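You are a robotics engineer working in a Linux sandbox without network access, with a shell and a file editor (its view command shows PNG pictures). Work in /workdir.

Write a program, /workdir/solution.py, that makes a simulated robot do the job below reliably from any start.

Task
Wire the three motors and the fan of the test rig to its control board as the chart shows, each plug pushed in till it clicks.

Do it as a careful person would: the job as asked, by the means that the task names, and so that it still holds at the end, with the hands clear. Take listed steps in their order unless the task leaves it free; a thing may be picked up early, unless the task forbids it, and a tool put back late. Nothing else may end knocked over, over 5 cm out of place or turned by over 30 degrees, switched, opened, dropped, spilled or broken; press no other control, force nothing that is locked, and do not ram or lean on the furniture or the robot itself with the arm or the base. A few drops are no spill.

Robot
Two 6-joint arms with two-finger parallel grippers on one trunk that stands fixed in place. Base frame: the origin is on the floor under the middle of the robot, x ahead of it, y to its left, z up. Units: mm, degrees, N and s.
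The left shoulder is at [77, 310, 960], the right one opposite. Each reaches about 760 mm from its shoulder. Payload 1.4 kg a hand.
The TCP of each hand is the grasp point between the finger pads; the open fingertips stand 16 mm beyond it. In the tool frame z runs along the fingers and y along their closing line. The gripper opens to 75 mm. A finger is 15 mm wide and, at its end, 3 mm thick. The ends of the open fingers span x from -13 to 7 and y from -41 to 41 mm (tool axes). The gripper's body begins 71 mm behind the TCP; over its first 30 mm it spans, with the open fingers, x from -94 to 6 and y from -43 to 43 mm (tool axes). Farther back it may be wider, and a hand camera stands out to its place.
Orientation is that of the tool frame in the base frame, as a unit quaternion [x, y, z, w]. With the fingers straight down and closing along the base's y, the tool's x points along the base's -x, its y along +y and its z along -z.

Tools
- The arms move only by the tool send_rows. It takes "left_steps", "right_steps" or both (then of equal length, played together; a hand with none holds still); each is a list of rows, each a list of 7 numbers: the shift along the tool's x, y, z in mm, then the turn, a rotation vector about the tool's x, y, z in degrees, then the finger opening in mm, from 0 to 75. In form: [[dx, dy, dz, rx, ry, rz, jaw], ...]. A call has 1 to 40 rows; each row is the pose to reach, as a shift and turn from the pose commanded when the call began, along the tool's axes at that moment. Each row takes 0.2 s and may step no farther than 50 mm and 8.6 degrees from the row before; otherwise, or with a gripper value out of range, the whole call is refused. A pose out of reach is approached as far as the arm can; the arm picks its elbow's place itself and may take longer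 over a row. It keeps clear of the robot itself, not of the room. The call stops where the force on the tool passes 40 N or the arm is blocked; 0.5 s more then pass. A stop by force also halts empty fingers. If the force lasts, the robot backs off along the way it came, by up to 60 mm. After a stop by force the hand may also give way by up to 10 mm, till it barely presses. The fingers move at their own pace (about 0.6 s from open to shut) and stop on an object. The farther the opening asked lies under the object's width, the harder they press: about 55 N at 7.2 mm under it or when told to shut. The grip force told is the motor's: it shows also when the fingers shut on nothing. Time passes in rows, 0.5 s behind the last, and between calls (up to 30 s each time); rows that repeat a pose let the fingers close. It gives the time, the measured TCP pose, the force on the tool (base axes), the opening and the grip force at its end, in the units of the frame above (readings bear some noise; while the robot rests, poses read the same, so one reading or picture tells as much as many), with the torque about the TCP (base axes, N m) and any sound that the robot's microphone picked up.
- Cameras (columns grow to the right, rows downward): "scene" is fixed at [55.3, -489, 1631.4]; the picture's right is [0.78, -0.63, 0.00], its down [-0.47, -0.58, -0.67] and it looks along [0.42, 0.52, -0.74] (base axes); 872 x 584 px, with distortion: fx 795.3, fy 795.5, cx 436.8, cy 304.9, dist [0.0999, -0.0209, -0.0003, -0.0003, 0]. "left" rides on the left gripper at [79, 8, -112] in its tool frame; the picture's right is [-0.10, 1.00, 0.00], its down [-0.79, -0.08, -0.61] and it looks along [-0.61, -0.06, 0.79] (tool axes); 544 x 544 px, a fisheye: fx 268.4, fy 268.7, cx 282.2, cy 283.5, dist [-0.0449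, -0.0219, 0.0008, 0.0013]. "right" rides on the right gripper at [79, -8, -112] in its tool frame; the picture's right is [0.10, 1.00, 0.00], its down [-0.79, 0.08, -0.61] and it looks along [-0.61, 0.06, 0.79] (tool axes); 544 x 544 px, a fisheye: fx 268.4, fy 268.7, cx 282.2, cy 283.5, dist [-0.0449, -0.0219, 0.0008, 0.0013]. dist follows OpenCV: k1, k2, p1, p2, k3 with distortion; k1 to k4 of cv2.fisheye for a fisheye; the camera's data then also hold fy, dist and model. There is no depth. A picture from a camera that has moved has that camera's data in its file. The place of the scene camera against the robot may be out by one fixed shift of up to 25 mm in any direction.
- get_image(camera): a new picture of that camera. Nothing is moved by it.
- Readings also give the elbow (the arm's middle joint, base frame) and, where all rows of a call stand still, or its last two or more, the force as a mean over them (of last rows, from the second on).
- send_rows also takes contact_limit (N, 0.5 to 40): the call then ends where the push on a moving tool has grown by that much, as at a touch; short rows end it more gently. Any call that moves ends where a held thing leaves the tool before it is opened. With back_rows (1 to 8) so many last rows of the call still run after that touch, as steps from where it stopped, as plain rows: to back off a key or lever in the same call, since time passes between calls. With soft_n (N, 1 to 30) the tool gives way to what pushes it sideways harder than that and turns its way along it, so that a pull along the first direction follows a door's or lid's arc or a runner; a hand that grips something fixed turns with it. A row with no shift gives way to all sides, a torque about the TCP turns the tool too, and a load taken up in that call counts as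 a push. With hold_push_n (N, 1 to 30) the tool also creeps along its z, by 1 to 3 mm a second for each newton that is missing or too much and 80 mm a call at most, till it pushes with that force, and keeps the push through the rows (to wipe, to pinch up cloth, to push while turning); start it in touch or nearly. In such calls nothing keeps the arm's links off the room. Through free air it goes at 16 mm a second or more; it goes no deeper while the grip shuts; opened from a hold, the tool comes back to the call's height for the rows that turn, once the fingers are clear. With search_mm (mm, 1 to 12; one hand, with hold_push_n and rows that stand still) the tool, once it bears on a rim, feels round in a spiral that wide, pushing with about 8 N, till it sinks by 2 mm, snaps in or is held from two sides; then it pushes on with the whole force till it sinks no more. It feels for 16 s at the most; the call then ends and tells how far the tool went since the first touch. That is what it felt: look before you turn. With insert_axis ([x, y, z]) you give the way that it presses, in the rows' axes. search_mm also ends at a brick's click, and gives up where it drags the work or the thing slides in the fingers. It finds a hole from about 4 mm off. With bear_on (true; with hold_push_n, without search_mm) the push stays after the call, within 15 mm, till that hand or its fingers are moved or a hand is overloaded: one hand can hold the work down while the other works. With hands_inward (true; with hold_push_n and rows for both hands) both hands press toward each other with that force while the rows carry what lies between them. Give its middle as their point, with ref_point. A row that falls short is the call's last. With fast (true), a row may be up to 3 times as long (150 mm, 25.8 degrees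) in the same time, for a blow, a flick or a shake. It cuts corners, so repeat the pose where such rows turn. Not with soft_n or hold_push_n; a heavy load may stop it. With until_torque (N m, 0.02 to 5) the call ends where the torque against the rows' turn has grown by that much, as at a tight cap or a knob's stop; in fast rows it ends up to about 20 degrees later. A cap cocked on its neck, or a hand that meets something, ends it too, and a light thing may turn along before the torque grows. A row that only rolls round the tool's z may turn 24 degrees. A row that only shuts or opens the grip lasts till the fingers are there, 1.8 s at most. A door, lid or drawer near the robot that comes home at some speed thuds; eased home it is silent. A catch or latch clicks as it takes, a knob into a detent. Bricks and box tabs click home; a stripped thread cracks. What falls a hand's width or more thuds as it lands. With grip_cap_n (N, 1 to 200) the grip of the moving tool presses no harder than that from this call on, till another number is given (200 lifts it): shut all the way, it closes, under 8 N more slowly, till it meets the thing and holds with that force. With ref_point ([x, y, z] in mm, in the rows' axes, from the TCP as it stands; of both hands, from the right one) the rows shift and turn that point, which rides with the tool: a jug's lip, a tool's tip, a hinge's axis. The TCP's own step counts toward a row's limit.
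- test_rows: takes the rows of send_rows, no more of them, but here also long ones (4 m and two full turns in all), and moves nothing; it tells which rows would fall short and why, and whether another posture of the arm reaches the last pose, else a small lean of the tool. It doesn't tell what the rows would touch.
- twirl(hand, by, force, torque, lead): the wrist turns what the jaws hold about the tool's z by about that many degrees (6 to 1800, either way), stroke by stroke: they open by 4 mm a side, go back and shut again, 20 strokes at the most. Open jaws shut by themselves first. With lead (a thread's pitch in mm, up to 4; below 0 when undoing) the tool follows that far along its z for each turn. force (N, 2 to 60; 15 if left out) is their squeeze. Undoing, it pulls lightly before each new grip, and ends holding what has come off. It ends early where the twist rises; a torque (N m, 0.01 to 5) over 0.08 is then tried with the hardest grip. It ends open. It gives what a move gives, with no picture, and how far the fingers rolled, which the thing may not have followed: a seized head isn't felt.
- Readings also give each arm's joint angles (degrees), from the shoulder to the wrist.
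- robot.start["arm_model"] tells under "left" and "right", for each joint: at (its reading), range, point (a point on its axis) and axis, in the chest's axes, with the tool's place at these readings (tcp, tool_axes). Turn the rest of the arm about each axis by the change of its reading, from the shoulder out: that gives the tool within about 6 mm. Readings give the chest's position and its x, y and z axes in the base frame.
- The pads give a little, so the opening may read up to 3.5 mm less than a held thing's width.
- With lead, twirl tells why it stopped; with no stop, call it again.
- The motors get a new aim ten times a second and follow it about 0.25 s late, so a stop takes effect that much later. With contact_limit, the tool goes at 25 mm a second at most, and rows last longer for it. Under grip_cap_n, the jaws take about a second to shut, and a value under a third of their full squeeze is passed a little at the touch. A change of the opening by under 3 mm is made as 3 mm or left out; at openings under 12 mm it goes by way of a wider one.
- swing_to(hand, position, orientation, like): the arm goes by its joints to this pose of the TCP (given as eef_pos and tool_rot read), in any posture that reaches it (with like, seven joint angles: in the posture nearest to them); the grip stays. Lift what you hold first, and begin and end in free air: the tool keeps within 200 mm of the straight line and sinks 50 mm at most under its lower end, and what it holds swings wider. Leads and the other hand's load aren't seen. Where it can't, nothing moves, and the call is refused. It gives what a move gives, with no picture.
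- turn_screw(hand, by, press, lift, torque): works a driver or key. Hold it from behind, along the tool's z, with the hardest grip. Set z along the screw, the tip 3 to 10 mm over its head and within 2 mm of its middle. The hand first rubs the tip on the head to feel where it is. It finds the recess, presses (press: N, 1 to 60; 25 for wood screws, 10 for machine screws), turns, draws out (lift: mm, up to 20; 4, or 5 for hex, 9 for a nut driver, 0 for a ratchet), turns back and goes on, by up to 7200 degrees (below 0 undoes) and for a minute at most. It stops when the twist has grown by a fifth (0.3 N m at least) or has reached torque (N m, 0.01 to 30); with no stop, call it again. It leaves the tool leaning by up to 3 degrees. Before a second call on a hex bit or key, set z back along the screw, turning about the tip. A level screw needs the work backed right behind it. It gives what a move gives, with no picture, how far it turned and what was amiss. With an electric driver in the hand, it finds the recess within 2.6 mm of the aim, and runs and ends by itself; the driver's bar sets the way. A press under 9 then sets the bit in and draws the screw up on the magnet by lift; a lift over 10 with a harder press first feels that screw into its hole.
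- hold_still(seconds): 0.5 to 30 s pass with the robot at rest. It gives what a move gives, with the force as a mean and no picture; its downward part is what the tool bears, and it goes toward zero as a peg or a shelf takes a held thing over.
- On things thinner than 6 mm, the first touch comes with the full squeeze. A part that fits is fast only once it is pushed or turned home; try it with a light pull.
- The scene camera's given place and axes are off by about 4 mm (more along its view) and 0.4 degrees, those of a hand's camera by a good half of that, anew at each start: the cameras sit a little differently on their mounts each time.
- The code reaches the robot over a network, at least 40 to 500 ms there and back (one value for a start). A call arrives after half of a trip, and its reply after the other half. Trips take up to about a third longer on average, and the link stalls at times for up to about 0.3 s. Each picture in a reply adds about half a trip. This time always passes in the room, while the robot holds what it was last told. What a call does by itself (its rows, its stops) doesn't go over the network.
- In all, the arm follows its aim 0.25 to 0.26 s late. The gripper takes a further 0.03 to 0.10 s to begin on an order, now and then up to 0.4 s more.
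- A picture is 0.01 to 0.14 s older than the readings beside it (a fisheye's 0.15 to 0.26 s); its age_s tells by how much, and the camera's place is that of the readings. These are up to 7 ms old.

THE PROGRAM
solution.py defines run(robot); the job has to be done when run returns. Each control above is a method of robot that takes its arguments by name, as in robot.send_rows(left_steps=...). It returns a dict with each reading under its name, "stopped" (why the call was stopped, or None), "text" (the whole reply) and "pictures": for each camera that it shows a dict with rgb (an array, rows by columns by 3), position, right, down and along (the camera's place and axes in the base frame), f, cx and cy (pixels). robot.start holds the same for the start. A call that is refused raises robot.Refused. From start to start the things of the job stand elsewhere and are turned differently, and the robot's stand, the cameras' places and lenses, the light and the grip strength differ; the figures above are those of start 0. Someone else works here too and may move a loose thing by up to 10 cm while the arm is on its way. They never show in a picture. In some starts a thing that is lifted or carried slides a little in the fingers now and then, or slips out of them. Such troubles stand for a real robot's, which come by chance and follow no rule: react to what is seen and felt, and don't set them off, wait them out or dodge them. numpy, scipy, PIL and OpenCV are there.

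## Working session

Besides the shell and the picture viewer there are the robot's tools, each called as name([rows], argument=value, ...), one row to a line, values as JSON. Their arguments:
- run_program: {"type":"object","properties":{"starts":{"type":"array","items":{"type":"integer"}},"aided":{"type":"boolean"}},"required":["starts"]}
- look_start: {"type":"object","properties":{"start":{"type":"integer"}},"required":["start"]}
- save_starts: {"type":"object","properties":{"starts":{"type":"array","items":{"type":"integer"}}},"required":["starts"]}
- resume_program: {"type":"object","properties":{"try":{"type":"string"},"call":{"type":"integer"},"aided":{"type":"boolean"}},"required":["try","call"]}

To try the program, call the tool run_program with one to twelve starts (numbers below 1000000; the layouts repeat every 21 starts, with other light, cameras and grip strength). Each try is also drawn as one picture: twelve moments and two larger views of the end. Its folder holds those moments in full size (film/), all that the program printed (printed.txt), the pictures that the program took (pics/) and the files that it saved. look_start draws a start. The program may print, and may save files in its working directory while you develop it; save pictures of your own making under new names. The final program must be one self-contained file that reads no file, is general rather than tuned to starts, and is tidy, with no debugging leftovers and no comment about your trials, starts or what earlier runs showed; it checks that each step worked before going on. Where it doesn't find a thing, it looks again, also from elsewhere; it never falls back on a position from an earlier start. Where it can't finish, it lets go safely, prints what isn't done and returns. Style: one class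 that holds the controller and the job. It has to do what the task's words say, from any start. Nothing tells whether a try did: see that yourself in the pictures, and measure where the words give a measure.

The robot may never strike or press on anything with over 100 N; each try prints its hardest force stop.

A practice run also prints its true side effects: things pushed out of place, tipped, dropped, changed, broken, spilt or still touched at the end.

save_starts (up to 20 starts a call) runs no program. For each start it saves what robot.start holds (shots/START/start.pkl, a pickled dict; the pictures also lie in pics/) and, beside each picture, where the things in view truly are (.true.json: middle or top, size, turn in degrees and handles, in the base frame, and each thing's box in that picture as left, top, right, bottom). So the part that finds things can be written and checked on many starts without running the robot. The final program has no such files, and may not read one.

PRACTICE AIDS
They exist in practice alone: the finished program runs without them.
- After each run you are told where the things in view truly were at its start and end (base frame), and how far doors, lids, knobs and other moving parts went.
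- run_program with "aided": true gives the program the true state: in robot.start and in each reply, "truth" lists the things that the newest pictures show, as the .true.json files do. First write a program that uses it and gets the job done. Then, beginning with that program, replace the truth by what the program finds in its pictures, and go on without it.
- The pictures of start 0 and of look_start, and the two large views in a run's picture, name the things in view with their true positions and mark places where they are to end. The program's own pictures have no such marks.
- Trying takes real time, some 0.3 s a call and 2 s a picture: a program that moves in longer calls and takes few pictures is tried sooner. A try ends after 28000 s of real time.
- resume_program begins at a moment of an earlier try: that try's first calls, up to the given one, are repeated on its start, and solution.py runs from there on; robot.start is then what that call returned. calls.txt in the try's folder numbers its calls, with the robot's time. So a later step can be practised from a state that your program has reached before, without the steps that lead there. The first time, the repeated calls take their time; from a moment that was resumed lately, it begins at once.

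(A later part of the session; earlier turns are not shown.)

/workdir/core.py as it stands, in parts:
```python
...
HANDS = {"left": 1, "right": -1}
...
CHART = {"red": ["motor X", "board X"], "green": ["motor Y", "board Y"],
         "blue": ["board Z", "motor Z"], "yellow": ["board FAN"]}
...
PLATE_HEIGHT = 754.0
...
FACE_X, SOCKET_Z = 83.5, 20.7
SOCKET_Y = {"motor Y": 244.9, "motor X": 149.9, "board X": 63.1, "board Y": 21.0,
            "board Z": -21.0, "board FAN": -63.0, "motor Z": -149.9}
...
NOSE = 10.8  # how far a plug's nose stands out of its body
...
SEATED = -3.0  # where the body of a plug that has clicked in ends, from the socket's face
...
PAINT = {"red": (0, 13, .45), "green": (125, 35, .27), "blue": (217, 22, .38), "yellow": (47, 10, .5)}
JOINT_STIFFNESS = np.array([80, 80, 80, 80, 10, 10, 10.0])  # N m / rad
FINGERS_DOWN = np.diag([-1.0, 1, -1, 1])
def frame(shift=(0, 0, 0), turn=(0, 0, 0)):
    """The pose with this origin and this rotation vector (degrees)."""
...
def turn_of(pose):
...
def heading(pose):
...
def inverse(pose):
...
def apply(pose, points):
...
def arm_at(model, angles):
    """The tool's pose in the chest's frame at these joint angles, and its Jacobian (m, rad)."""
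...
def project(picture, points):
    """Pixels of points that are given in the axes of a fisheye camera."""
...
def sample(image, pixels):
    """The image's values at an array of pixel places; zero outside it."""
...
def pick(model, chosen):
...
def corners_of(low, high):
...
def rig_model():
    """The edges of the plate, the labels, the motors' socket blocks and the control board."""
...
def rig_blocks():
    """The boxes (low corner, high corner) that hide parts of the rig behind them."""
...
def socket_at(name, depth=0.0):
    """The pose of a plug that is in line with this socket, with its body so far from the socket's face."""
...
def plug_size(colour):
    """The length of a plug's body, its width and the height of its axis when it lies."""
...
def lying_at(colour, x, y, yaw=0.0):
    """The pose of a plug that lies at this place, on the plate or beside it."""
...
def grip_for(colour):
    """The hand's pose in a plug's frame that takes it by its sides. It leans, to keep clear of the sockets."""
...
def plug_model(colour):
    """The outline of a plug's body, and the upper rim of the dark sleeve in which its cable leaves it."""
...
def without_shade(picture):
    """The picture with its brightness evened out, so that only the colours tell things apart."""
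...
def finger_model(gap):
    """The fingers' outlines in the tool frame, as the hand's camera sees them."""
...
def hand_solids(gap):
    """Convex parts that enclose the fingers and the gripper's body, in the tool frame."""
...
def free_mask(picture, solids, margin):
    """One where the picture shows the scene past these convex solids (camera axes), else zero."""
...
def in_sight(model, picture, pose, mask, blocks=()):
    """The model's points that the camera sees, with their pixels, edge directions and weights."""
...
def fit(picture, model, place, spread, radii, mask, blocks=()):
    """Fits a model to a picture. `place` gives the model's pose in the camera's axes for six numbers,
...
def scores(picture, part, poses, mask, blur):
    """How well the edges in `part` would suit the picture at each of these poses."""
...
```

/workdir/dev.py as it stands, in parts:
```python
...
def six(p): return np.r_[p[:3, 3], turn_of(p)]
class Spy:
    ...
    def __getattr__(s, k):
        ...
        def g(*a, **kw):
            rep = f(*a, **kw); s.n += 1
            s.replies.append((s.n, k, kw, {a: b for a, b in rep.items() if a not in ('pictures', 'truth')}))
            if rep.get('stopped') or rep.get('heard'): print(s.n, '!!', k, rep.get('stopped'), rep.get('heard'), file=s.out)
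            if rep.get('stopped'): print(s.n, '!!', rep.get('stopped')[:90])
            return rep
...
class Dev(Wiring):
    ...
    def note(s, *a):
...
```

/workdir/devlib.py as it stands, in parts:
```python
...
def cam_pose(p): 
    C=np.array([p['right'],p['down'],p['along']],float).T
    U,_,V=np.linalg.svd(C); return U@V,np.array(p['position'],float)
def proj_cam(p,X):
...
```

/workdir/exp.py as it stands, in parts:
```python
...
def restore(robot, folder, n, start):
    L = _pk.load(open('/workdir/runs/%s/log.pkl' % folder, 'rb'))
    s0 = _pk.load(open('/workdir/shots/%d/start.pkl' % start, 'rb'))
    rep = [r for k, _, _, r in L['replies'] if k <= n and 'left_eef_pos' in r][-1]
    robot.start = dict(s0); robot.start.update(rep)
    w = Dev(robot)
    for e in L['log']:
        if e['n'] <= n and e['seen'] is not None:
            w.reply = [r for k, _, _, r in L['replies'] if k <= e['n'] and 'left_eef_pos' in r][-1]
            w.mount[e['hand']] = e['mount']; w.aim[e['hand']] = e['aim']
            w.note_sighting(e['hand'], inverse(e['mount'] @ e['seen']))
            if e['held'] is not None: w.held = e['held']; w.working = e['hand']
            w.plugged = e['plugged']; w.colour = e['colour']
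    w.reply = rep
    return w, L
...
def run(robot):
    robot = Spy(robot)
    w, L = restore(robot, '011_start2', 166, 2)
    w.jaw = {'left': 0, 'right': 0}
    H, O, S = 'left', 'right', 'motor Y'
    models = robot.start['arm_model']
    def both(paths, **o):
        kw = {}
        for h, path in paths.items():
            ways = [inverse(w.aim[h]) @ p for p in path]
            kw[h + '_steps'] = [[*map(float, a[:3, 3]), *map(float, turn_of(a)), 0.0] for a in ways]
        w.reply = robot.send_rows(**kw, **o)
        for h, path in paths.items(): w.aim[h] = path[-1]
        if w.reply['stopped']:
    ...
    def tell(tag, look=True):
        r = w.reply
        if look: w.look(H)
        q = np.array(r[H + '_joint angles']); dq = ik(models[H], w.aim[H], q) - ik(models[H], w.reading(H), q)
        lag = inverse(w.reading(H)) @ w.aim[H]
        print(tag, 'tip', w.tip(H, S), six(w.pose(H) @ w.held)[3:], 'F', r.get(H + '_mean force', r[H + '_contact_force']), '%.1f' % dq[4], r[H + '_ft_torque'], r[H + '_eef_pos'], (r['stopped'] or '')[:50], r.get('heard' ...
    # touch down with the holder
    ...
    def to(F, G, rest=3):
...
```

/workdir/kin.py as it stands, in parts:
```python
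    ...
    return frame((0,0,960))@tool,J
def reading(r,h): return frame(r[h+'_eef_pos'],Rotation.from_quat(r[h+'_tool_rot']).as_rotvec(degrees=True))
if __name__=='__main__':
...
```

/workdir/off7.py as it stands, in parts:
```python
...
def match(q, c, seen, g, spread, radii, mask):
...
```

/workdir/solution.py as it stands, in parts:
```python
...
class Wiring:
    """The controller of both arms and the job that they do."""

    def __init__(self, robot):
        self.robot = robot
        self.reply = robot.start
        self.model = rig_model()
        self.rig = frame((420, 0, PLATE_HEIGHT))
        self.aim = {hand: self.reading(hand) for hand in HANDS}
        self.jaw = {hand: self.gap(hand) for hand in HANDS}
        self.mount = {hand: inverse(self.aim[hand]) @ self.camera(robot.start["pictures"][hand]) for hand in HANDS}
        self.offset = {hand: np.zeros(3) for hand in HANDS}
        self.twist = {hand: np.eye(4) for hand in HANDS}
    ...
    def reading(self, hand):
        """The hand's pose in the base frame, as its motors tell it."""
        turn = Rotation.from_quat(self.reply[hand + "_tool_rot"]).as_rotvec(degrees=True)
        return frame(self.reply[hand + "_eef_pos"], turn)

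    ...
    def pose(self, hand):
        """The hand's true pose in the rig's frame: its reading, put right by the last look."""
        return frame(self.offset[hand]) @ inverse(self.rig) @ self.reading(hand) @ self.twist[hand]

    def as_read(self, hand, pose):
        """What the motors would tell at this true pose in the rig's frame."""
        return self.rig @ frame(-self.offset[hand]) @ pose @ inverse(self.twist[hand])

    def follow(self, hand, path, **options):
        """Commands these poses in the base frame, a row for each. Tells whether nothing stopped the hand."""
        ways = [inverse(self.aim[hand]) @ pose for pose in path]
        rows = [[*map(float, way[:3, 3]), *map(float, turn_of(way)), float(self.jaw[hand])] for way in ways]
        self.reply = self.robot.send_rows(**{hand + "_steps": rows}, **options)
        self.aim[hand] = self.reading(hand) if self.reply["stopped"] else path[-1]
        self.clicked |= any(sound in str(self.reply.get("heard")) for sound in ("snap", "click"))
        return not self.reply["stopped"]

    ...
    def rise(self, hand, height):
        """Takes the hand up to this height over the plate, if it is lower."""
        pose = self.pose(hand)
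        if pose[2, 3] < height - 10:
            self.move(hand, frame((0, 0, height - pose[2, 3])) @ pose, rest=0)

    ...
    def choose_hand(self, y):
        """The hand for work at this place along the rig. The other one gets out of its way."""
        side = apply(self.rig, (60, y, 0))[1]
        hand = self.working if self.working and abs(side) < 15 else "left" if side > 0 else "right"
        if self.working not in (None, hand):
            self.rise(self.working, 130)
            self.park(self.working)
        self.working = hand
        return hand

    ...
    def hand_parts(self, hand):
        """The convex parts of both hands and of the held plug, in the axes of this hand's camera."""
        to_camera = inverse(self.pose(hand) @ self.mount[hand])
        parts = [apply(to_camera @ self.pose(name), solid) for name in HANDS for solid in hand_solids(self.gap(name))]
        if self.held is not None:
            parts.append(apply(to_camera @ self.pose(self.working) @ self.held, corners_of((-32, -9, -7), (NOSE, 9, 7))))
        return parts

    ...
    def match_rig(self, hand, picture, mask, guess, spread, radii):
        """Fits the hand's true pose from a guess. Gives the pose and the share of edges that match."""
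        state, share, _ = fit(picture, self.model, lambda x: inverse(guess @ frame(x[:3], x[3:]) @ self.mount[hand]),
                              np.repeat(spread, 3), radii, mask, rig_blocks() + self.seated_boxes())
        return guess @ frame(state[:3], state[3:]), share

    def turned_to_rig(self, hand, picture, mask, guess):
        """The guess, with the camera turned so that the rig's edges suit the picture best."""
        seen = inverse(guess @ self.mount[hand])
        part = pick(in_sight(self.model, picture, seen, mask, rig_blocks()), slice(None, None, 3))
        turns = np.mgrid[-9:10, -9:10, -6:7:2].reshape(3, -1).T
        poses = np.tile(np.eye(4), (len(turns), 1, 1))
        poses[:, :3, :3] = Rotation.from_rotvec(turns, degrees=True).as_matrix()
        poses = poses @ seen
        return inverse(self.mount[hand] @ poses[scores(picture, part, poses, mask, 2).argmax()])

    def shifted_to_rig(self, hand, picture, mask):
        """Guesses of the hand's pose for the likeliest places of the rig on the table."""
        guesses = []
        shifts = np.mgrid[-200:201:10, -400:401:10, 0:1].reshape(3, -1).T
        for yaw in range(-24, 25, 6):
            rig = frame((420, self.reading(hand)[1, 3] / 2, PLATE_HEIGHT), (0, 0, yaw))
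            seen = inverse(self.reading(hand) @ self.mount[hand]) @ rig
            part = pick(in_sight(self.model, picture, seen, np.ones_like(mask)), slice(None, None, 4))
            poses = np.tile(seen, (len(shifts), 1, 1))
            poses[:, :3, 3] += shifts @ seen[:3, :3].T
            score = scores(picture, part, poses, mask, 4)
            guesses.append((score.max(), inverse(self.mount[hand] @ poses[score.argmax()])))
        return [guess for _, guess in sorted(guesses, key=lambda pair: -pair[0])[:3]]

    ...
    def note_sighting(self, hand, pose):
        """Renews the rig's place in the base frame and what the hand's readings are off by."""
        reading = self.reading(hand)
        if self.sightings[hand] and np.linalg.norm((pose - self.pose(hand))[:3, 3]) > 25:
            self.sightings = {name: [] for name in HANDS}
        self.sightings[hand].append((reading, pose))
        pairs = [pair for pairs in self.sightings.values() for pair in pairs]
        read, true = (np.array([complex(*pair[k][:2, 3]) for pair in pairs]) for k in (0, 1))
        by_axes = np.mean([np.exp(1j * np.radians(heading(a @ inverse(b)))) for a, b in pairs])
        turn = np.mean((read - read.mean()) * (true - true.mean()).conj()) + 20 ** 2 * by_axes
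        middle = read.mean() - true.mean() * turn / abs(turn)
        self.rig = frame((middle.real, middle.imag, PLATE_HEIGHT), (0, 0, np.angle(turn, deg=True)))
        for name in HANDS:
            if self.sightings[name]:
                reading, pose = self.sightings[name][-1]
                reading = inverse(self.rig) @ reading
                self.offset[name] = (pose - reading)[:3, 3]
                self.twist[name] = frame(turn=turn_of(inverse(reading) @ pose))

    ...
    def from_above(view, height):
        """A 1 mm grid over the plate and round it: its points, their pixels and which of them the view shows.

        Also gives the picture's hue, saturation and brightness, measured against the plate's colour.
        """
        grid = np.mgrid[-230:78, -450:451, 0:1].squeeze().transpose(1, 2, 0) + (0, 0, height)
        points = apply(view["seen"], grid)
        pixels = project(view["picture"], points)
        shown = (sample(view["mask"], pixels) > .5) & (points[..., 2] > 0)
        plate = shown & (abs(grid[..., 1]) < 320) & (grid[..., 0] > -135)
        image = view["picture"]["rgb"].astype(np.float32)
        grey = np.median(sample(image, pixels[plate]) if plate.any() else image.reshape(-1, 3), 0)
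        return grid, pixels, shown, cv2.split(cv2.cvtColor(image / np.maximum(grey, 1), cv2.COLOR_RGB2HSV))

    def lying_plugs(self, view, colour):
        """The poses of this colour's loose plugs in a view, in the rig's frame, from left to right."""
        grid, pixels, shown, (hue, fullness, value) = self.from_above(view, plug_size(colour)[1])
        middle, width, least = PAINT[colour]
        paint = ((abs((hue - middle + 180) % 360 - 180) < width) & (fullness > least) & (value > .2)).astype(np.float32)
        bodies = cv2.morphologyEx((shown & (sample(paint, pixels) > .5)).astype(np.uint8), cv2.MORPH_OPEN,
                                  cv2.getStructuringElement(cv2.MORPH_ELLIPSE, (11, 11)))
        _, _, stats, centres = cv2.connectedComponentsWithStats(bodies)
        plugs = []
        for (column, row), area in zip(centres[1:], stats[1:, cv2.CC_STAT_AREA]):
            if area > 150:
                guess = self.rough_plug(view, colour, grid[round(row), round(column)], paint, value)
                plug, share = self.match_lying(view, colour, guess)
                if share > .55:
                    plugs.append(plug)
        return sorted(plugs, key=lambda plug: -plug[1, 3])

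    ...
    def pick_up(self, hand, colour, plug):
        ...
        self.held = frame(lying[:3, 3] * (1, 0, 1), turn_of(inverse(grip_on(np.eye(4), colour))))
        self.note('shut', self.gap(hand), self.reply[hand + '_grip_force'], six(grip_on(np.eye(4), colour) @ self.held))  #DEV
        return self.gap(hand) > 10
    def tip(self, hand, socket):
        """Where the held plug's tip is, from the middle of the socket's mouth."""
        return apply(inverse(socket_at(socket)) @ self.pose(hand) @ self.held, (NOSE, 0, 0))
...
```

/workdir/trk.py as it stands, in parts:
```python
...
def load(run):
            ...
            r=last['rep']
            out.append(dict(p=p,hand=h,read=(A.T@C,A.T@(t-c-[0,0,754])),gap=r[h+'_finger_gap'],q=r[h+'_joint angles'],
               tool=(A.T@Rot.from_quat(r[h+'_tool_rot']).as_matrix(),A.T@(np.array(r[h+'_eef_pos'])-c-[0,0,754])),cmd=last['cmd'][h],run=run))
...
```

```bash
cd /workdir && cat > job.py <<'EOF'


class Wiring:
    """The controller of both arms and the job that they do.

    A step that doesn't work out raises RuntimeError. The hands are then freed and that plug is begun anew.
    """

    def __init__(self, robot):
        self.robot = robot
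        self.reply = robot.start
        self.model = rig_model()
        self.rig = frame((420, 0, PLATE_HEIGHT))
        self.aim = {hand: self.reading(hand) for hand in HANDS}
        self.jaw = {hand: self.gap(hand) for hand in HANDS}
        self.mount = {hand: inverse(self.aim[hand]) @ self.camera(robot.start["pictures"][hand]) for hand in HANDS}
        self.offset = {hand: np.zeros(3) for hand in HANDS}
        self.twist = {hand: np.eye(4) for hand in HANDS}
        self.sightings = {hand: [] for hand in HANDS}
        self.pressing = set()
        self.working = None  # the hand that is over the rig
        self.held = None  # the pose of the plug in that hand
        self.taken_from = None
        self.clicked = False
        self.rig_slides = False
        self.plugged = []

    # Readings and moves

    def reading(self, hand):
        """The hand's pose in the base frame, as its motors tell it."""
        turn = Rotation.from_quat(self.reply[hand + "_tool_rot"]).as_rotvec(degrees=True)
        return frame(self.reply[hand + "_eef_pos"], turn)

    def gap(self, hand):
        return self.reply[hand + "_finger_gap"]

    def pose(self, hand):
        """The hand's true pose in the rig's frame: its reading, put right by the last look."""
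        return frame(self.offset[hand]) @ inverse(self.rig) @ self.reading(hand) @ self.twist[hand]

    def as_read(self, hand, pose):
        """What the motors would tell at this true pose in the rig's frame."""
        return self.rig @ frame(-self.offset[hand]) @ pose @ inverse(self.twist[hand])

    def follow(self, hand, path):
        """Commands these poses in the base frame, a row for each. Tells whether nothing stopped the hand."""
        ways = [inverse(self.aim[hand]) @ pose for pose in path]
        rows = [[*map(float, way[:3, 3]), *map(float, turn_of(way)), float(self.jaw[hand])] for way in ways]
        self.reply = self.robot.send_rows(**{hand + "_steps": rows})
        self.aim[hand] = path[-1]
        if self.reply["stopped"]:
            self.aim = {name: self.reading(name) for name in HANDS}
        self.clicked |= any(sound in str(self.reply.get("heard")) for sound in ("snap", "click"))
        return not self.reply["stopped"]

    def glide(self, hand, goal, pace=30, rest=1):
        """Takes the command straight to a pose in the base frame, at `pace` mm a row, and rests there."""
        start = self.aim[hand]
        way = inverse(start) @ goal
        count = int(np.ceil(max(np.linalg.norm(way[:3, 3]) / pace, np.linalg.norm(turn_of(way)) / 6, 1e-6)))
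        parts = np.linspace(0, 1, min(count, 40 - rest) + 1)[1:]
        self.follow(hand, [start @ frame(part * way[:3, 3], part * turn_of(way)) for part in parts] + [goal] * rest)

    def send(self, hand, goal, **options):
        """Moves the hand to a pose in the base frame. The way counts from where it has really got to."""
        self.aim[hand] = self.reading(hand)
        self.glide(hand, goal, **options)

    def move(self, hand, goal, **options):
        """Moves the hand to a true pose in the rig's frame."""
        self.send(hand, self.as_read(hand, goal), **options)

    def shift(self, hand, way, **options):
        self.move(hand, frame(way) @ self.pose(hand), **options)

    def set_jaw(self, hand, opening):
        self.jaw[hand] = opening
        self.glide(hand, self.aim[hand], rest=2)

    def spring(self, hand, point, axes):
        """A function that gives the command at which the soft joints press with a force, from where the hand is.

        The force acts at this point of the tool and is told in these axes (tool frame).
        """
        model, angles = self.robot.start["arm_model"][hand], np.array(self.reply[hand + "_joint angles"])
        tool, jacobian = arm_at(model, angles)
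        chest = self.aim[hand] @ inverse(tool)
        self.pressing.add(hand)

        def command(force):
            force = axes[:3, :3] @ force
            torques = jacobian.T @ np.r_[tool[:3, :3] @ force, tool[:3, :3] @ np.cross(point, force) / 1000]
            return chest @ arm_at(model, angles + np.degrees(torques / JOINT_STIFFNESS))[0]
        return command

    def relax(self, hand):
        """Takes the command of a hand that presses back to where the hand is."""
        if hand in self.pressing:
            self.pressing.remove(hand)
            for _ in range(2):
                self.glide(hand, self.reading(hand), pace=12, rest=0)

    def rise(self, hand, height):
        """Takes the hand up to this height over the plate, if it is lower."""
        if self.pose(hand)[2, 3] < height - 10:
            self.shift(hand, (0, 0, height - self.pose(hand)[2, 3]), rest=0)

    def park(self, hand):
        self.rise(hand, 130)
        self.jaw[hand] = 75
        self.send(hand, frame((300, HANDS[hand] * 280, 960), (0, -10, 0)) @ FINGERS_DOWN)

    def choose_hand(self, y):
        """The hand for work at this place along the rig. The other one gets out of its way."""
        side = apply(self.rig, (60, y, 0))[1]
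        hand = self.working if self.working and abs(side) < 15 else "left" if side > 0 else "right"
        if self.working not in (None, hand):
            self.park(self.working)
        self.working = hand
        return hand

    # Seeing the rig

    @staticmethod
    def camera(picture):
        axes = np.array([picture["right"], picture["down"], picture["along"]], float).T
        return frame(picture["position"], Rotation.from_matrix(axes).as_rotvec(degrees=True))

    def picture(self, hand):
        return self.robot.get_image(camera=hand)["pictures"][hand]

    def calibrate(self, hand, picture):
        """Finds by the fingers' outlines where the camera sits on the hand. Tells whether it did."""
        mount = self.mount[hand]
        state, share, _ = fit(picture, finger_model(self.gap(hand)), lambda x: inverse(mount @ frame(x[:3], x[3:])),
                              (1.5, 1.5, 2.5, .15, .15, .15), (10, 6, 4, 2, 2), free_mask(picture, [], 2))
        self.note('calib', hand, state, round(share, 2))  #DEV
        if share > .5:
            self.mount[hand] = mount @ frame(state[:3], state[3:])
        return share > .5

    def hand_parts(self, hand):
        """The convex parts of both hands and of the held plug, in the axes of this hand's camera."""
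        to_camera = inverse(self.pose(hand) @ self.mount[hand])
        parts = [apply(to_camera @ self.pose(name), solid) for name in HANDS for solid in hand_solids(self.gap(name))]
        if self.held is not None:
            plug = to_camera @ self.pose(self.working) @ self.held
            parts.append(apply(plug, corners_of((-32, -9, -7), (NOSE, 9, 7))))
        return parts

    def seated_boxes(self):
        return [apply(socket_at(name), [(-32, -10, -8), (1, 10, 8)]) for name in self.plugged]

    def match_rig(self, hand, picture, mask, guess, spread, radii):
        """Fits the hand's true pose from a guess. Gives the pose and the share of edges that match."""
        state, share, _ = fit(picture, self.model, lambda x: inverse(guess @ frame(x[:3], x[3:]) @ self.mount[hand]),
                              np.repeat(spread, 3), radii, mask, rig_blocks() + self.seated_boxes())
        return guess @ frame(state[:3], state[3:]), share

    def turned_to_rig(self, hand, picture, mask, guess):
        """The guess, with the camera turned so that the rig's edges suit the picture best."""
        seen = inverse(guess @ self.mount[hand])
        part = pick(in_sight(self.model, picture, seen, mask, rig_blocks()), slice(None, None, 3))
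        turns = np.mgrid[-9:10, -9:10, -6:7:2].reshape(3, -1).T
        poses = np.tile(np.eye(4), (len(turns), 1, 1))
        poses[:, :3, :3] = Rotation.from_rotvec(turns, degrees=True).as_matrix()
        poses = poses @ seen
        return inverse(self.mount[hand] @ poses[scores(picture, part, poses, mask, 2).argmax()])

    def shifted_to_rig(self, hand, picture, mask):
        """Guesses of the hand's pose for the likeliest places of the rig on the table."""
        guesses = []
        shifts = np.mgrid[-200:201:10, -400:401:10, 0:1].reshape(3, -1).T
        for yaw in range(-24, 25, 6):
            rig = frame((420, self.reading(hand)[1, 3] / 2, PLATE_HEIGHT), (0, 0, yaw))
            seen = inverse(self.reading(hand) @ self.mount[hand]) @ rig
            part = pick(in_sight(self.model, picture, seen, np.ones_like(mask)), slice(None, None, 4))
            poses = np.tile(seen, (len(shifts), 1, 1))
            poses[:, :3, 3] += shifts @ seen[:3, :3].T
            score = scores(picture, part, poses, mask, 4)
            guesses.append((score.max(), inverse(self.mount[hand] @ poses[score.argmax()])))
        return [guess for _, guess in sorted(guesses, key=lambda pair: -pair[0])[:3]]

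    def look(self, hand, picture=None):
        """Takes a picture and finds the hand's true pose in it. Gives the view."""
        picture = picture or self.picture(hand)
        mask = free_mask(picture, self.hand_parts(hand), 4)
        guess, known = self.pose(hand), any(self.sightings.values())
        pose, share = guess, 0
        if self.sightings[hand]:
            pose, share = self.match_rig(hand, picture, mask, guess, (4, 2), (8, 5, 3, 2, 2))
        for wide in ([False] if known else []) + [True]:
            if share < .7:
                for start in self.shifted_to_rig(hand, picture, mask) if wide else [guess]:
                    start = self.turned_to_rig(hand, picture, mask, start)
                    trial = self.match_rig(hand, picture, mask, start, (25, 6), (12, 12, 8, 8, 5, 3, 2, 2))
                    pose, share = max((pose, share), trial, key=lambda pair: pair[1])
        self.share = share  #DEV
        if share < .55:
            raise RuntimeError("the rig isn't in sight")
        self.note_sighting(hand, pose)
        return dict(picture=picture, colours=without_shade(picture), seen=inverse(pose @ self.mount[hand]),
                    mask=free_mask(picture, self.hand_parts(hand), 2))

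    def note_sighting(self, hand, pose):
        """Renews the rig's place in the base frame and what the hand's readings are off by."""
        reading = self.reading(hand)
        if self.sightings[hand] and np.linalg.norm((pose - self.pose(hand))[:3, 3]) > 25:
            self.sightings = {name: [] for name in HANDS}
        self.sightings[hand].append((reading, pose))
        pairs = [pair for pairs in self.sightings.values() for pair in pairs]
        read, true = (np.array([complex(*pair[k][:2, 3]) for pair in pairs]) for k in (0, 1))
        by_axes = np.mean([np.exp(1j * np.radians(heading(a @ inverse(b)))) for a, b in pairs])
        turn = np.mean((read - read.mean()) * (true - true.mean()).conj()) + 20 ** 2 * by_axes
        middle = read.mean() - true.mean() * turn / abs(turn)
        self.rig = frame((middle.real, middle.imag, PLATE_HEIGHT), (0, 0, np.angle(turn, deg=True)))
        for name in HANDS:
            if self.sightings[name]:
                reading, pose = self.sightings[name][-1]
                reading = inverse(self.rig) @ reading
                self.offset[name] = (pose - reading)[:3, 3]
                self.twist[name] = frame(turn=turn_of(inverse(reading) @ pose))

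    # Seeing the plugs

    def from_above(self, view, height):
        """A 1 mm grid over the plate and round it: its points, their pixels and which of them the view shows.

        Also gives the picture's hue, saturation and brightness, measured against the plate's colour.
        """
        grid = np.mgrid[-230:78, -450:451, 0:1].squeeze().transpose(1, 2, 0) + (0, 0, height)
        points = apply(view["seen"], grid)
        pixels = project(view["picture"], points)
        seated = [apply(view["seen"], corners_of(*box)) for box in self.seated_boxes()]
        shown = (sample(view["mask"] * free_mask(view["picture"], seated, 2), pixels) > .5) & (points[..., 2] > 0)
        plate = shown & (abs(grid[..., 1]) < 320) & (grid[..., 0] > -135)
        image = view["picture"]["rgb"].astype(np.float32)
        grey = np.median(sample(image, pixels[plate]) if plate.any() else image.reshape(-1, 3), 0)
        return grid, pixels, shown, cv2.split(cv2.cvtColor(image / np.maximum(grey, 1), cv2.COLOR_RGB2HSV))

    def lying_plugs(self, view, colour):
        """The poses of this colour's loose plugs in a view, in the rig's frame, from left to right."""
        grid, pixels, shown, (hue, fullness, value) = self.from_above(view, plug_size(colour)[2])
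        middle, width, least = PAINT[colour]
        paint = np.float32((abs((hue - middle + 180) % 360 - 180) < width) & (fullness > least) & (value > .2))
        bodies = cv2.morphologyEx((shown & (sample(paint, pixels) > .5)).astype(np.uint8), cv2.MORPH_OPEN,
                                  cv2.getStructuringElement(cv2.MORPH_ELLIPSE, (11, 11)))
        _, _, stats, centres = cv2.connectedComponentsWithStats(bodies)
        plugs = []
        for (column, row), area in zip(centres[1:], stats[1:, cv2.CC_STAT_AREA]):
            if area > 150:
                guess = self.rough_plug(view, colour, grid[round(row), round(column)], paint, value)
                plug, share = self.match_plug(view, colour, guess)
                self.note('blob', colour, area, six(plug)[[0, 1, 5]], round(share, 2))  #DEV
                if share > .6:
                    plugs.append(plug)
        return sorted(plugs, key=lambda plug: -plug[1, 3])

    @staticmethod
    def rough_plug(view, colour, middle, paint, value):
        """The pose near this middle where body, light nose, dark sleeve and cable suit the picture best."""
        length = plug_size(colour)[0]
        poses = np.array([lying_at(colour, middle[0] + x, middle[1] + y, yaw) @ frame((length / 2, 0, 0))
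                          for x in range(-6, 7, 2) for y in range(-4, 5, 2) for yaw in range(0, 360, 8)])
        to_camera = view["seen"] @ poses

        def mean_of(image, xs, ys, zs):
            points = np.array(np.meshgrid(xs, ys, zs)).reshape(3, -1).T
            points = points @ to_camera[:, :3, :3].transpose(0, 2, 1) + to_camera[:, None, :3, 3]
            return sample(image, project(view["picture"], points)).mean(1)

        dark, light = (1 - paint) * np.clip(2 - 3 * value, 0, 1), (1 - paint) * np.clip(5 * value - 5.1, 0, 1)
        side = 4 if colour == "yellow" else 7
        score = 2 * mean_of(paint, np.linspace(1.5 - length, -1.5, 4), (-side, side), (-3.5, 3.5))
        score += mean_of(dark, -length - np.array([3.5, 5, 6.5]), 0, 1.5)
        score += mean_of(dark if colour == "yellow" else paint, -length - np.array([11, 14, 17]), 0, 0) / 2
        if colour != "yellow":
            score += mean_of(light, (5.5, 7.5), (-4, 0, 4), 3)
        return poses[score.argmax()]

    @staticmethod
    def match_plug(view, colour, guess, spread=(3, 3, .1, .2, .2, 5), radii=(6, 4, 3, 2, 2)):
        """Fits a plug from a guess, by default one that lies. Gives its pose and the share of edges that match."""
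        def moved(x):
            return guess @ frame((-12, 0, 0)) @ frame(x[:3], x[3:]) @ frame((12, 0, 0))

        state, share, _ = fit(view["colours"], plug_model(colour), lambda x: view["seen"] @ moved(x),
                              spread, radii, view["mask"])
        return moved(state), share

    def plug_in_socket(self, view, colour, socket):
        """The pose of the plug that is in this socket, home or not. None if the view shows none."""
        fits = [self.match_plug(view, colour, socket_at(socket, depth), (3, .5, .3, .5, 1, 1), (4, 3, 2, 2))
                for depth in (SEATED, (SEATED - NOSE) / 2, -NOSE)]
        plug, share = max(fits, key=lambda pair: pair[1])
        self.note('socket', socket, round(plug[0, 3] - FACE_X, 1), round(share, 2))  #DEV
        return plug if share > .45 else None

    def check_held(self, hand, colour, view):
        """Makes sure that the plug is still in the fingers, and follows it if it has slid a little."""
        if self.gap(hand) < plug_size(colour)[1] - 3:
            self.held = None
            raise RuntimeError("the plug has slipped out of the fingers")
        view = dict(view, seen=inverse(self.mount[hand]), mask=free_mask(view["picture"], [], 2))
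        stayed, share = self.match_plug(view, colour, self.held, (.3, 1, 2, .3, .2, .3))
        slides = np.array([self.held @ frame((-12, 0, z), (0, pitch, 0)) @ frame((12, 0, 0))
                           for z in range(-8, 9) for pitch in range(-24, 25, 4)])
        part = in_sight(plug_model(colour), view["picture"], view["seen"] @ self.held, view["mask"])
        guess = slides[scores(view["colours"], part, view["seen"] @ slides, view["mask"], 1).argmax()]
        slid, slid_share = self.match_plug(view, colour, guess, (1, 1, 2, .3, 4, .3), (3, 2, 2))
        self.note('held', self.gap(hand), six(inverse(self.held) @ stayed)[:3], round(share, 2), six(inverse(self.held) @ slid)[[0, 2, 4]], round(slid_share, 2))  #DEV
        if slid_share > share + .15:
            self.note('SLID')  #DEV
            self.held, share = slid, slid_share
        elif np.linalg.norm((stayed - self.held)[:3, 3]) > .8:
            self.held = stayed
        off = grip_for(colour) @ self.held
        if share < .4 or abs(off[2, 3]) > 6 or abs(turn_of(off)[1]) > 10:
            raise RuntimeError("the plug sits askew in the fingers")

    # Taking and laying down plugs

    def survey(self, y, x=0, lean=25):
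        """Looks at the rig from above this place. Gives the view."""
        hand = self.choose_hand(y)
        self.rise(hand, 70)
        self.jaw[hand] = 75
        self.move(hand, frame((x, y, 150), (0, -lean, 0)) @ FINGERS_DOWN, rest=2)
        return self.look(hand)

    def find_plug(self, colour, socket):
        """Looks over the plate, from ever more places, till it shows the plug for this socket. Gives its pose."""
        open_sockets = [name for name in CHART[colour] if name not in self.plugged]
        middle = np.mean([SOCKET_Y[name] for name in open_sockets])
        single = None
        for x, lean in ((0, 25), (-40, 5)):
            for y in np.clip(middle + np.array([0, 120, -120]), -260, 260):
                try:
                    view = self.survey(y, x, lean)
                except RuntimeError:
                    continue
                plug = self.plug_in_socket(view, colour, socket)
                if plug is not None:
                    return plug
                plugs = self.lying_plugs(view, colour)
                if len(plugs) == len(open_sockets):
                    return plugs[open_sockets.index(socket)]
                if single is None and plugs:
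                    single = min(plugs, key=lambda plug: abs(plug[1, 3] - SOCKET_Y[socket]))
            if single is not None:
                return single
        raise RuntimeError(f"no loose {colour} plug is in sight")

    def grasp(self, hand, colour, plug, grip, opening=26):
        """Comes down on a plug, looking at it on the way, and shuts the fingers on it."""
        self.rise(hand, 90)
        self.jaw[hand] = opening
        for above in (60, 28, 12, 0, 0, 0):
            self.move(hand, frame((0, 0, above)) @ plug @ grip, pace=30 if above > 50 else 8)
            found, share = self.match_plug(self.look(hand), colour, plug)
            moved = np.linalg.norm((found - plug)[:3, 3])
            self.note('down', above, round(share, 2), 'plug', six(found)[[0, 1, 5]], 'err', six(inverse(frame((0, 0, above)) @ found) @ self.pose(hand) @ inverse(grip)))  #DEV
            if share > .6 and moved < 6:
                plug = found
            elif above > 20 or share < .3:
                raise RuntimeError("the plug is no longer where it was")
            miss = inverse(plug) @ self.pose(hand) @ inverse(grip)
            if above == 0 and (abs(miss[:3, 3]) < (3, 3, 2)).all() and np.linalg.norm(turn_of(miss)) < 4:
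                break
        else:
            raise RuntimeError("the fingers don't get round the plug")
        self.set_jaw(hand, 0)
        self.held, self.taken_from = inverse(grip), plug
        self.look(hand)
        self.held[[0, 2], 3] = (inverse(self.pose(hand)) @ plug)[[0, 2], 3]
        self.note('shut', self.gap(hand), self.reply[hand + '_grip_force'], six(grip @ self.held))  #DEV
        if abs(self.gap(hand) - plug_size(colour)[1]) > 1.5:
            self.let_go(hand)
            raise RuntimeError("the fingers didn't shut on the plug's sides")

    def let_go(self, hand):
        self.relax(hand)
        self.set_jaw(hand, 26)
        self.held = None
        self.shift(hand, (-10, 0, 50))

    def put_down(self, hand, colour, yaw=0.0):
        """Lays the held plug where it came from, or as near to that as leaves room in front of it."""
        x, y = np.clip(self.taken_from[:2, 3], (-50, -300), (30, 300))
        spot = lying_at(colour, x, y, yaw)
        held = self.held if yaw else inverse(grip_for(colour))
        for above, pace in ((30, 15), (2, 5)):
            self.move(hand, frame((0, 0, above)) @ spot @ inverse(held), pace=pace)
        self.let_go(hand)

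    # Pushing plugs in

    def tip(self, hand, socket):
        """Where the held plug's tip is, from the middle of the socket's mouth."""
        return apply(inverse(socket_at(socket)) @ self.pose(hand) @ self.held, (NOSE, 0, 0))

    def carry(self, hand, colour, socket):
        """Lifts the plug over the other leads and takes it in front of the socket."""
        self.shift(hand, (0, 0, 38), rest=0)
        self.move(hand, frame((0, -10 * HANDS[hand], 21)) @ socket_at(socket, -48) @ inverse(self.held))
        self.check_held(hand, colour, self.look(hand))

    def line_up(self, hand, colour, socket, aside):
        """Brings the plug's tip to the socket's mouth. It comes at a slant, which takes up the arm's play."""
        def wanted(away):
            return np.array([-away, aside[0] - .3 * HANDS[hand] * away, aside[1]])

        miss = np.zeros(3)
        for away in (26, 16, 8, 3):
            if away > 10:
                goal = frame(wanted(away)) @ socket_at(socket, -NOSE) @ inverse(self.held)
                self.move(hand, goal, pace=10 if away > 20 else 2)
            else:
                self.shift(hand, wanted(away) + .4 * miss - self.tip(hand, socket), pace=1.5)
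            view = self.look(hand)
            if away > 5:
                self.check_held(hand, colour, view)
            miss = self.tip(hand, socket) - wanted(away)
            self.note('near', away, miss, six(self.pose(hand) @ self.held)[3:], self.reply[hand + '_contact_force'])  #DEV
            if np.linalg.norm(miss) > 12:
                raise RuntimeError("the plug doesn't get to the socket")
        self.shift(hand, wanted(0) + .4 * miss - self.tip(hand, socket), pace=1.5, rest=0)

    def pusher(self, hand):
        return self.spring(hand, apply(self.held, (NOSE, 0, 0)), self.held)

    def enter(self, hand, colour, socket):
        """Eases the tip into the socket with a growing push that circles a little. Tells whether it went in."""
        command = self.pusher(hand)
        self.clicked = False
        forces = np.interp(range(1, 19), (0, 6, 12, 18), (0, 4, 6, 11))
        circling = [min(2.5, force / 2) * np.exp(1j * np.pi * k / 3) for k, force in enumerate(forces, 1)]
        self.follow(hand, [command((force, side.real, side.imag - force / 5)) for force, side in zip(forces, circling)]
                    + [command((11, 0, -3))])
        self.look(hand)
        tip = self.tip(hand, socket)
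        self.note('enter', tip, six(self.pose(hand) @ self.held)[3:], self.reply[hand + '_contact_force'])  #DEV
        return command if self.clicked or tip[0] > 1.2 and np.hypot(*tip[1:]) < 3.5 else None

    def press_home(self, hand, socket, command, braced):
        """Pushes ever harder till the plug clicks. Tells whether it did.

        The rig stands loose, so the push also bears down on it, the more the harder it gets.
        """
        holds = 30 if braced else 16 - abs(SOCKET_Y[socket]) / 50
        start = self.reading(hand)[:3, 3]
        for force in range(14, 35, 2):
            if self.clicked:
                break
            path = [command((push, 0, -max(push / 4, (push - holds) * 1.45, (push - 20) * 1.9)))
                    for push in (force - 1, force, force, force)]
            going = self.follow(hand, path)
            advance = np.linalg.norm(self.reading(hand)[:3, 3] - start)
            self.note('push', force, round(advance, 1), self.reply.get(hand + '_mean force'), self.clicked)  #DEV
            if advance > 2.5 + force / 4 and not self.clicked:
                self.rig_slides = True
                break
            if not going or np.linalg.norm(self.reply[hand + "_contact_force"]) > 35:
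                break
        self.relax(hand)
        self.note('RESULT', socket, hand, 'braced' * braced, force - 2 * self.clicked, self.clicked)  #DEV
        return self.clicked

    def brace(self, hand, y):
        """Holds the rig down with this hand's fingertips, on a bare spot beside this place."""
        shoulder = apply(inverse(self.rig), (60, HANDS[hand] * 300, 0))

        def over(spot, height):
            turn = np.degrees(np.arctan2(*(spot - shoulder)[1::-1]))
            return frame((*spot[:2], height), (0, 0, turn)) @ frame(turn=(0, -25, 0)) @ FINGERS_DOWN @ frame(-FINGERTIP)

        def best(points, usable):
            beside = HANDS[hand] * (points[..., 1] - y)
            usable = usable & (beside > 150) & (np.linalg.norm((points - shoulder)[..., :2], axis=-1) < 530)
            usable &= (abs(points[..., 1]) < 315) & (abs(points[..., 0] + 40) < 75) & (apply(self.rig, points)[..., 0] > 300)
            if not usable.any():
                raise RuntimeError("there is no room to hold the rig")
            return points[usable][(beside + abs(points[..., 0] + 50) / 4)[usable].argmin()]

        self.jaw[hand] = 0
        self.move(hand, over(best(np.mgrid[-110:40:10, -310:311:10, 0:1].reshape(3, -1).T, True), 110))
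        view = self.look(hand)
        grid, pixels, shown, (_, fullness, value) = self.from_above(view, 0)
        bare = shown & (sample(fullness, pixels) < .2) & (sample(value, pixels) > .5)
        spot = best(grid, cv2.distanceTransform(bare.astype(np.uint8), cv2.DIST_L2, 3) > 14)
        self.move(hand, over(spot, 20))
        self.look(hand)
        self.note('brace', spot, six(self.pose(hand) @ inverse(over(spot, 0)) @ frame(spot)))  #DEV
        if np.linalg.norm((self.pose(hand) - over(spot, 20))[:3, 3]) > 12:
            raise RuntimeError("the second hand doesn't get to the rig")
        self.move(hand, over(spot, -2), pace=5)
        command = self.spring(hand, FINGERTIP, inverse(self.pose(hand)))
        self.follow(hand, [command(part * np.array([-6, 0, -28])) for part in np.linspace(0, 1, 9)])
        self.note('braced', self.reply[hand + '_contact_force'])  #DEV

    def insert(self, hand, colour, socket, in_mouth):
        """Gets the held plug into its socket till it clicks, if need be with the other hand holding the rig."""
        for aside in ((0, 0), (0, 2), (0, -2), (2, 0), (-2, 0)):
            if not in_mouth:
                self.line_up(hand, colour, socket, aside)
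            command = self.enter(hand, colour, socket)
            if command:
                break
            self.note('MISS', self.tip(hand, socket))  #DEV
            self.relax(hand)
            in_mouth = False
        else:
            raise RuntimeError("the plug doesn't go into the socket")
        if self.press_home(hand, socket, command, False):
            return
        self.look(hand)
        if self.tip(hand, socket)[0] < 2:
            raise RuntimeError("the plug doesn't go into the socket")
        other = next(name for name in HANDS if name != hand)
        try:
            self.brace(other, SOCKET_Y[socket])
            if self.enter(hand, colour, socket):
                pass
        finally:
            self.relax(other)
            self.park(other)
EOF
echo
```

```text
(no output)
```

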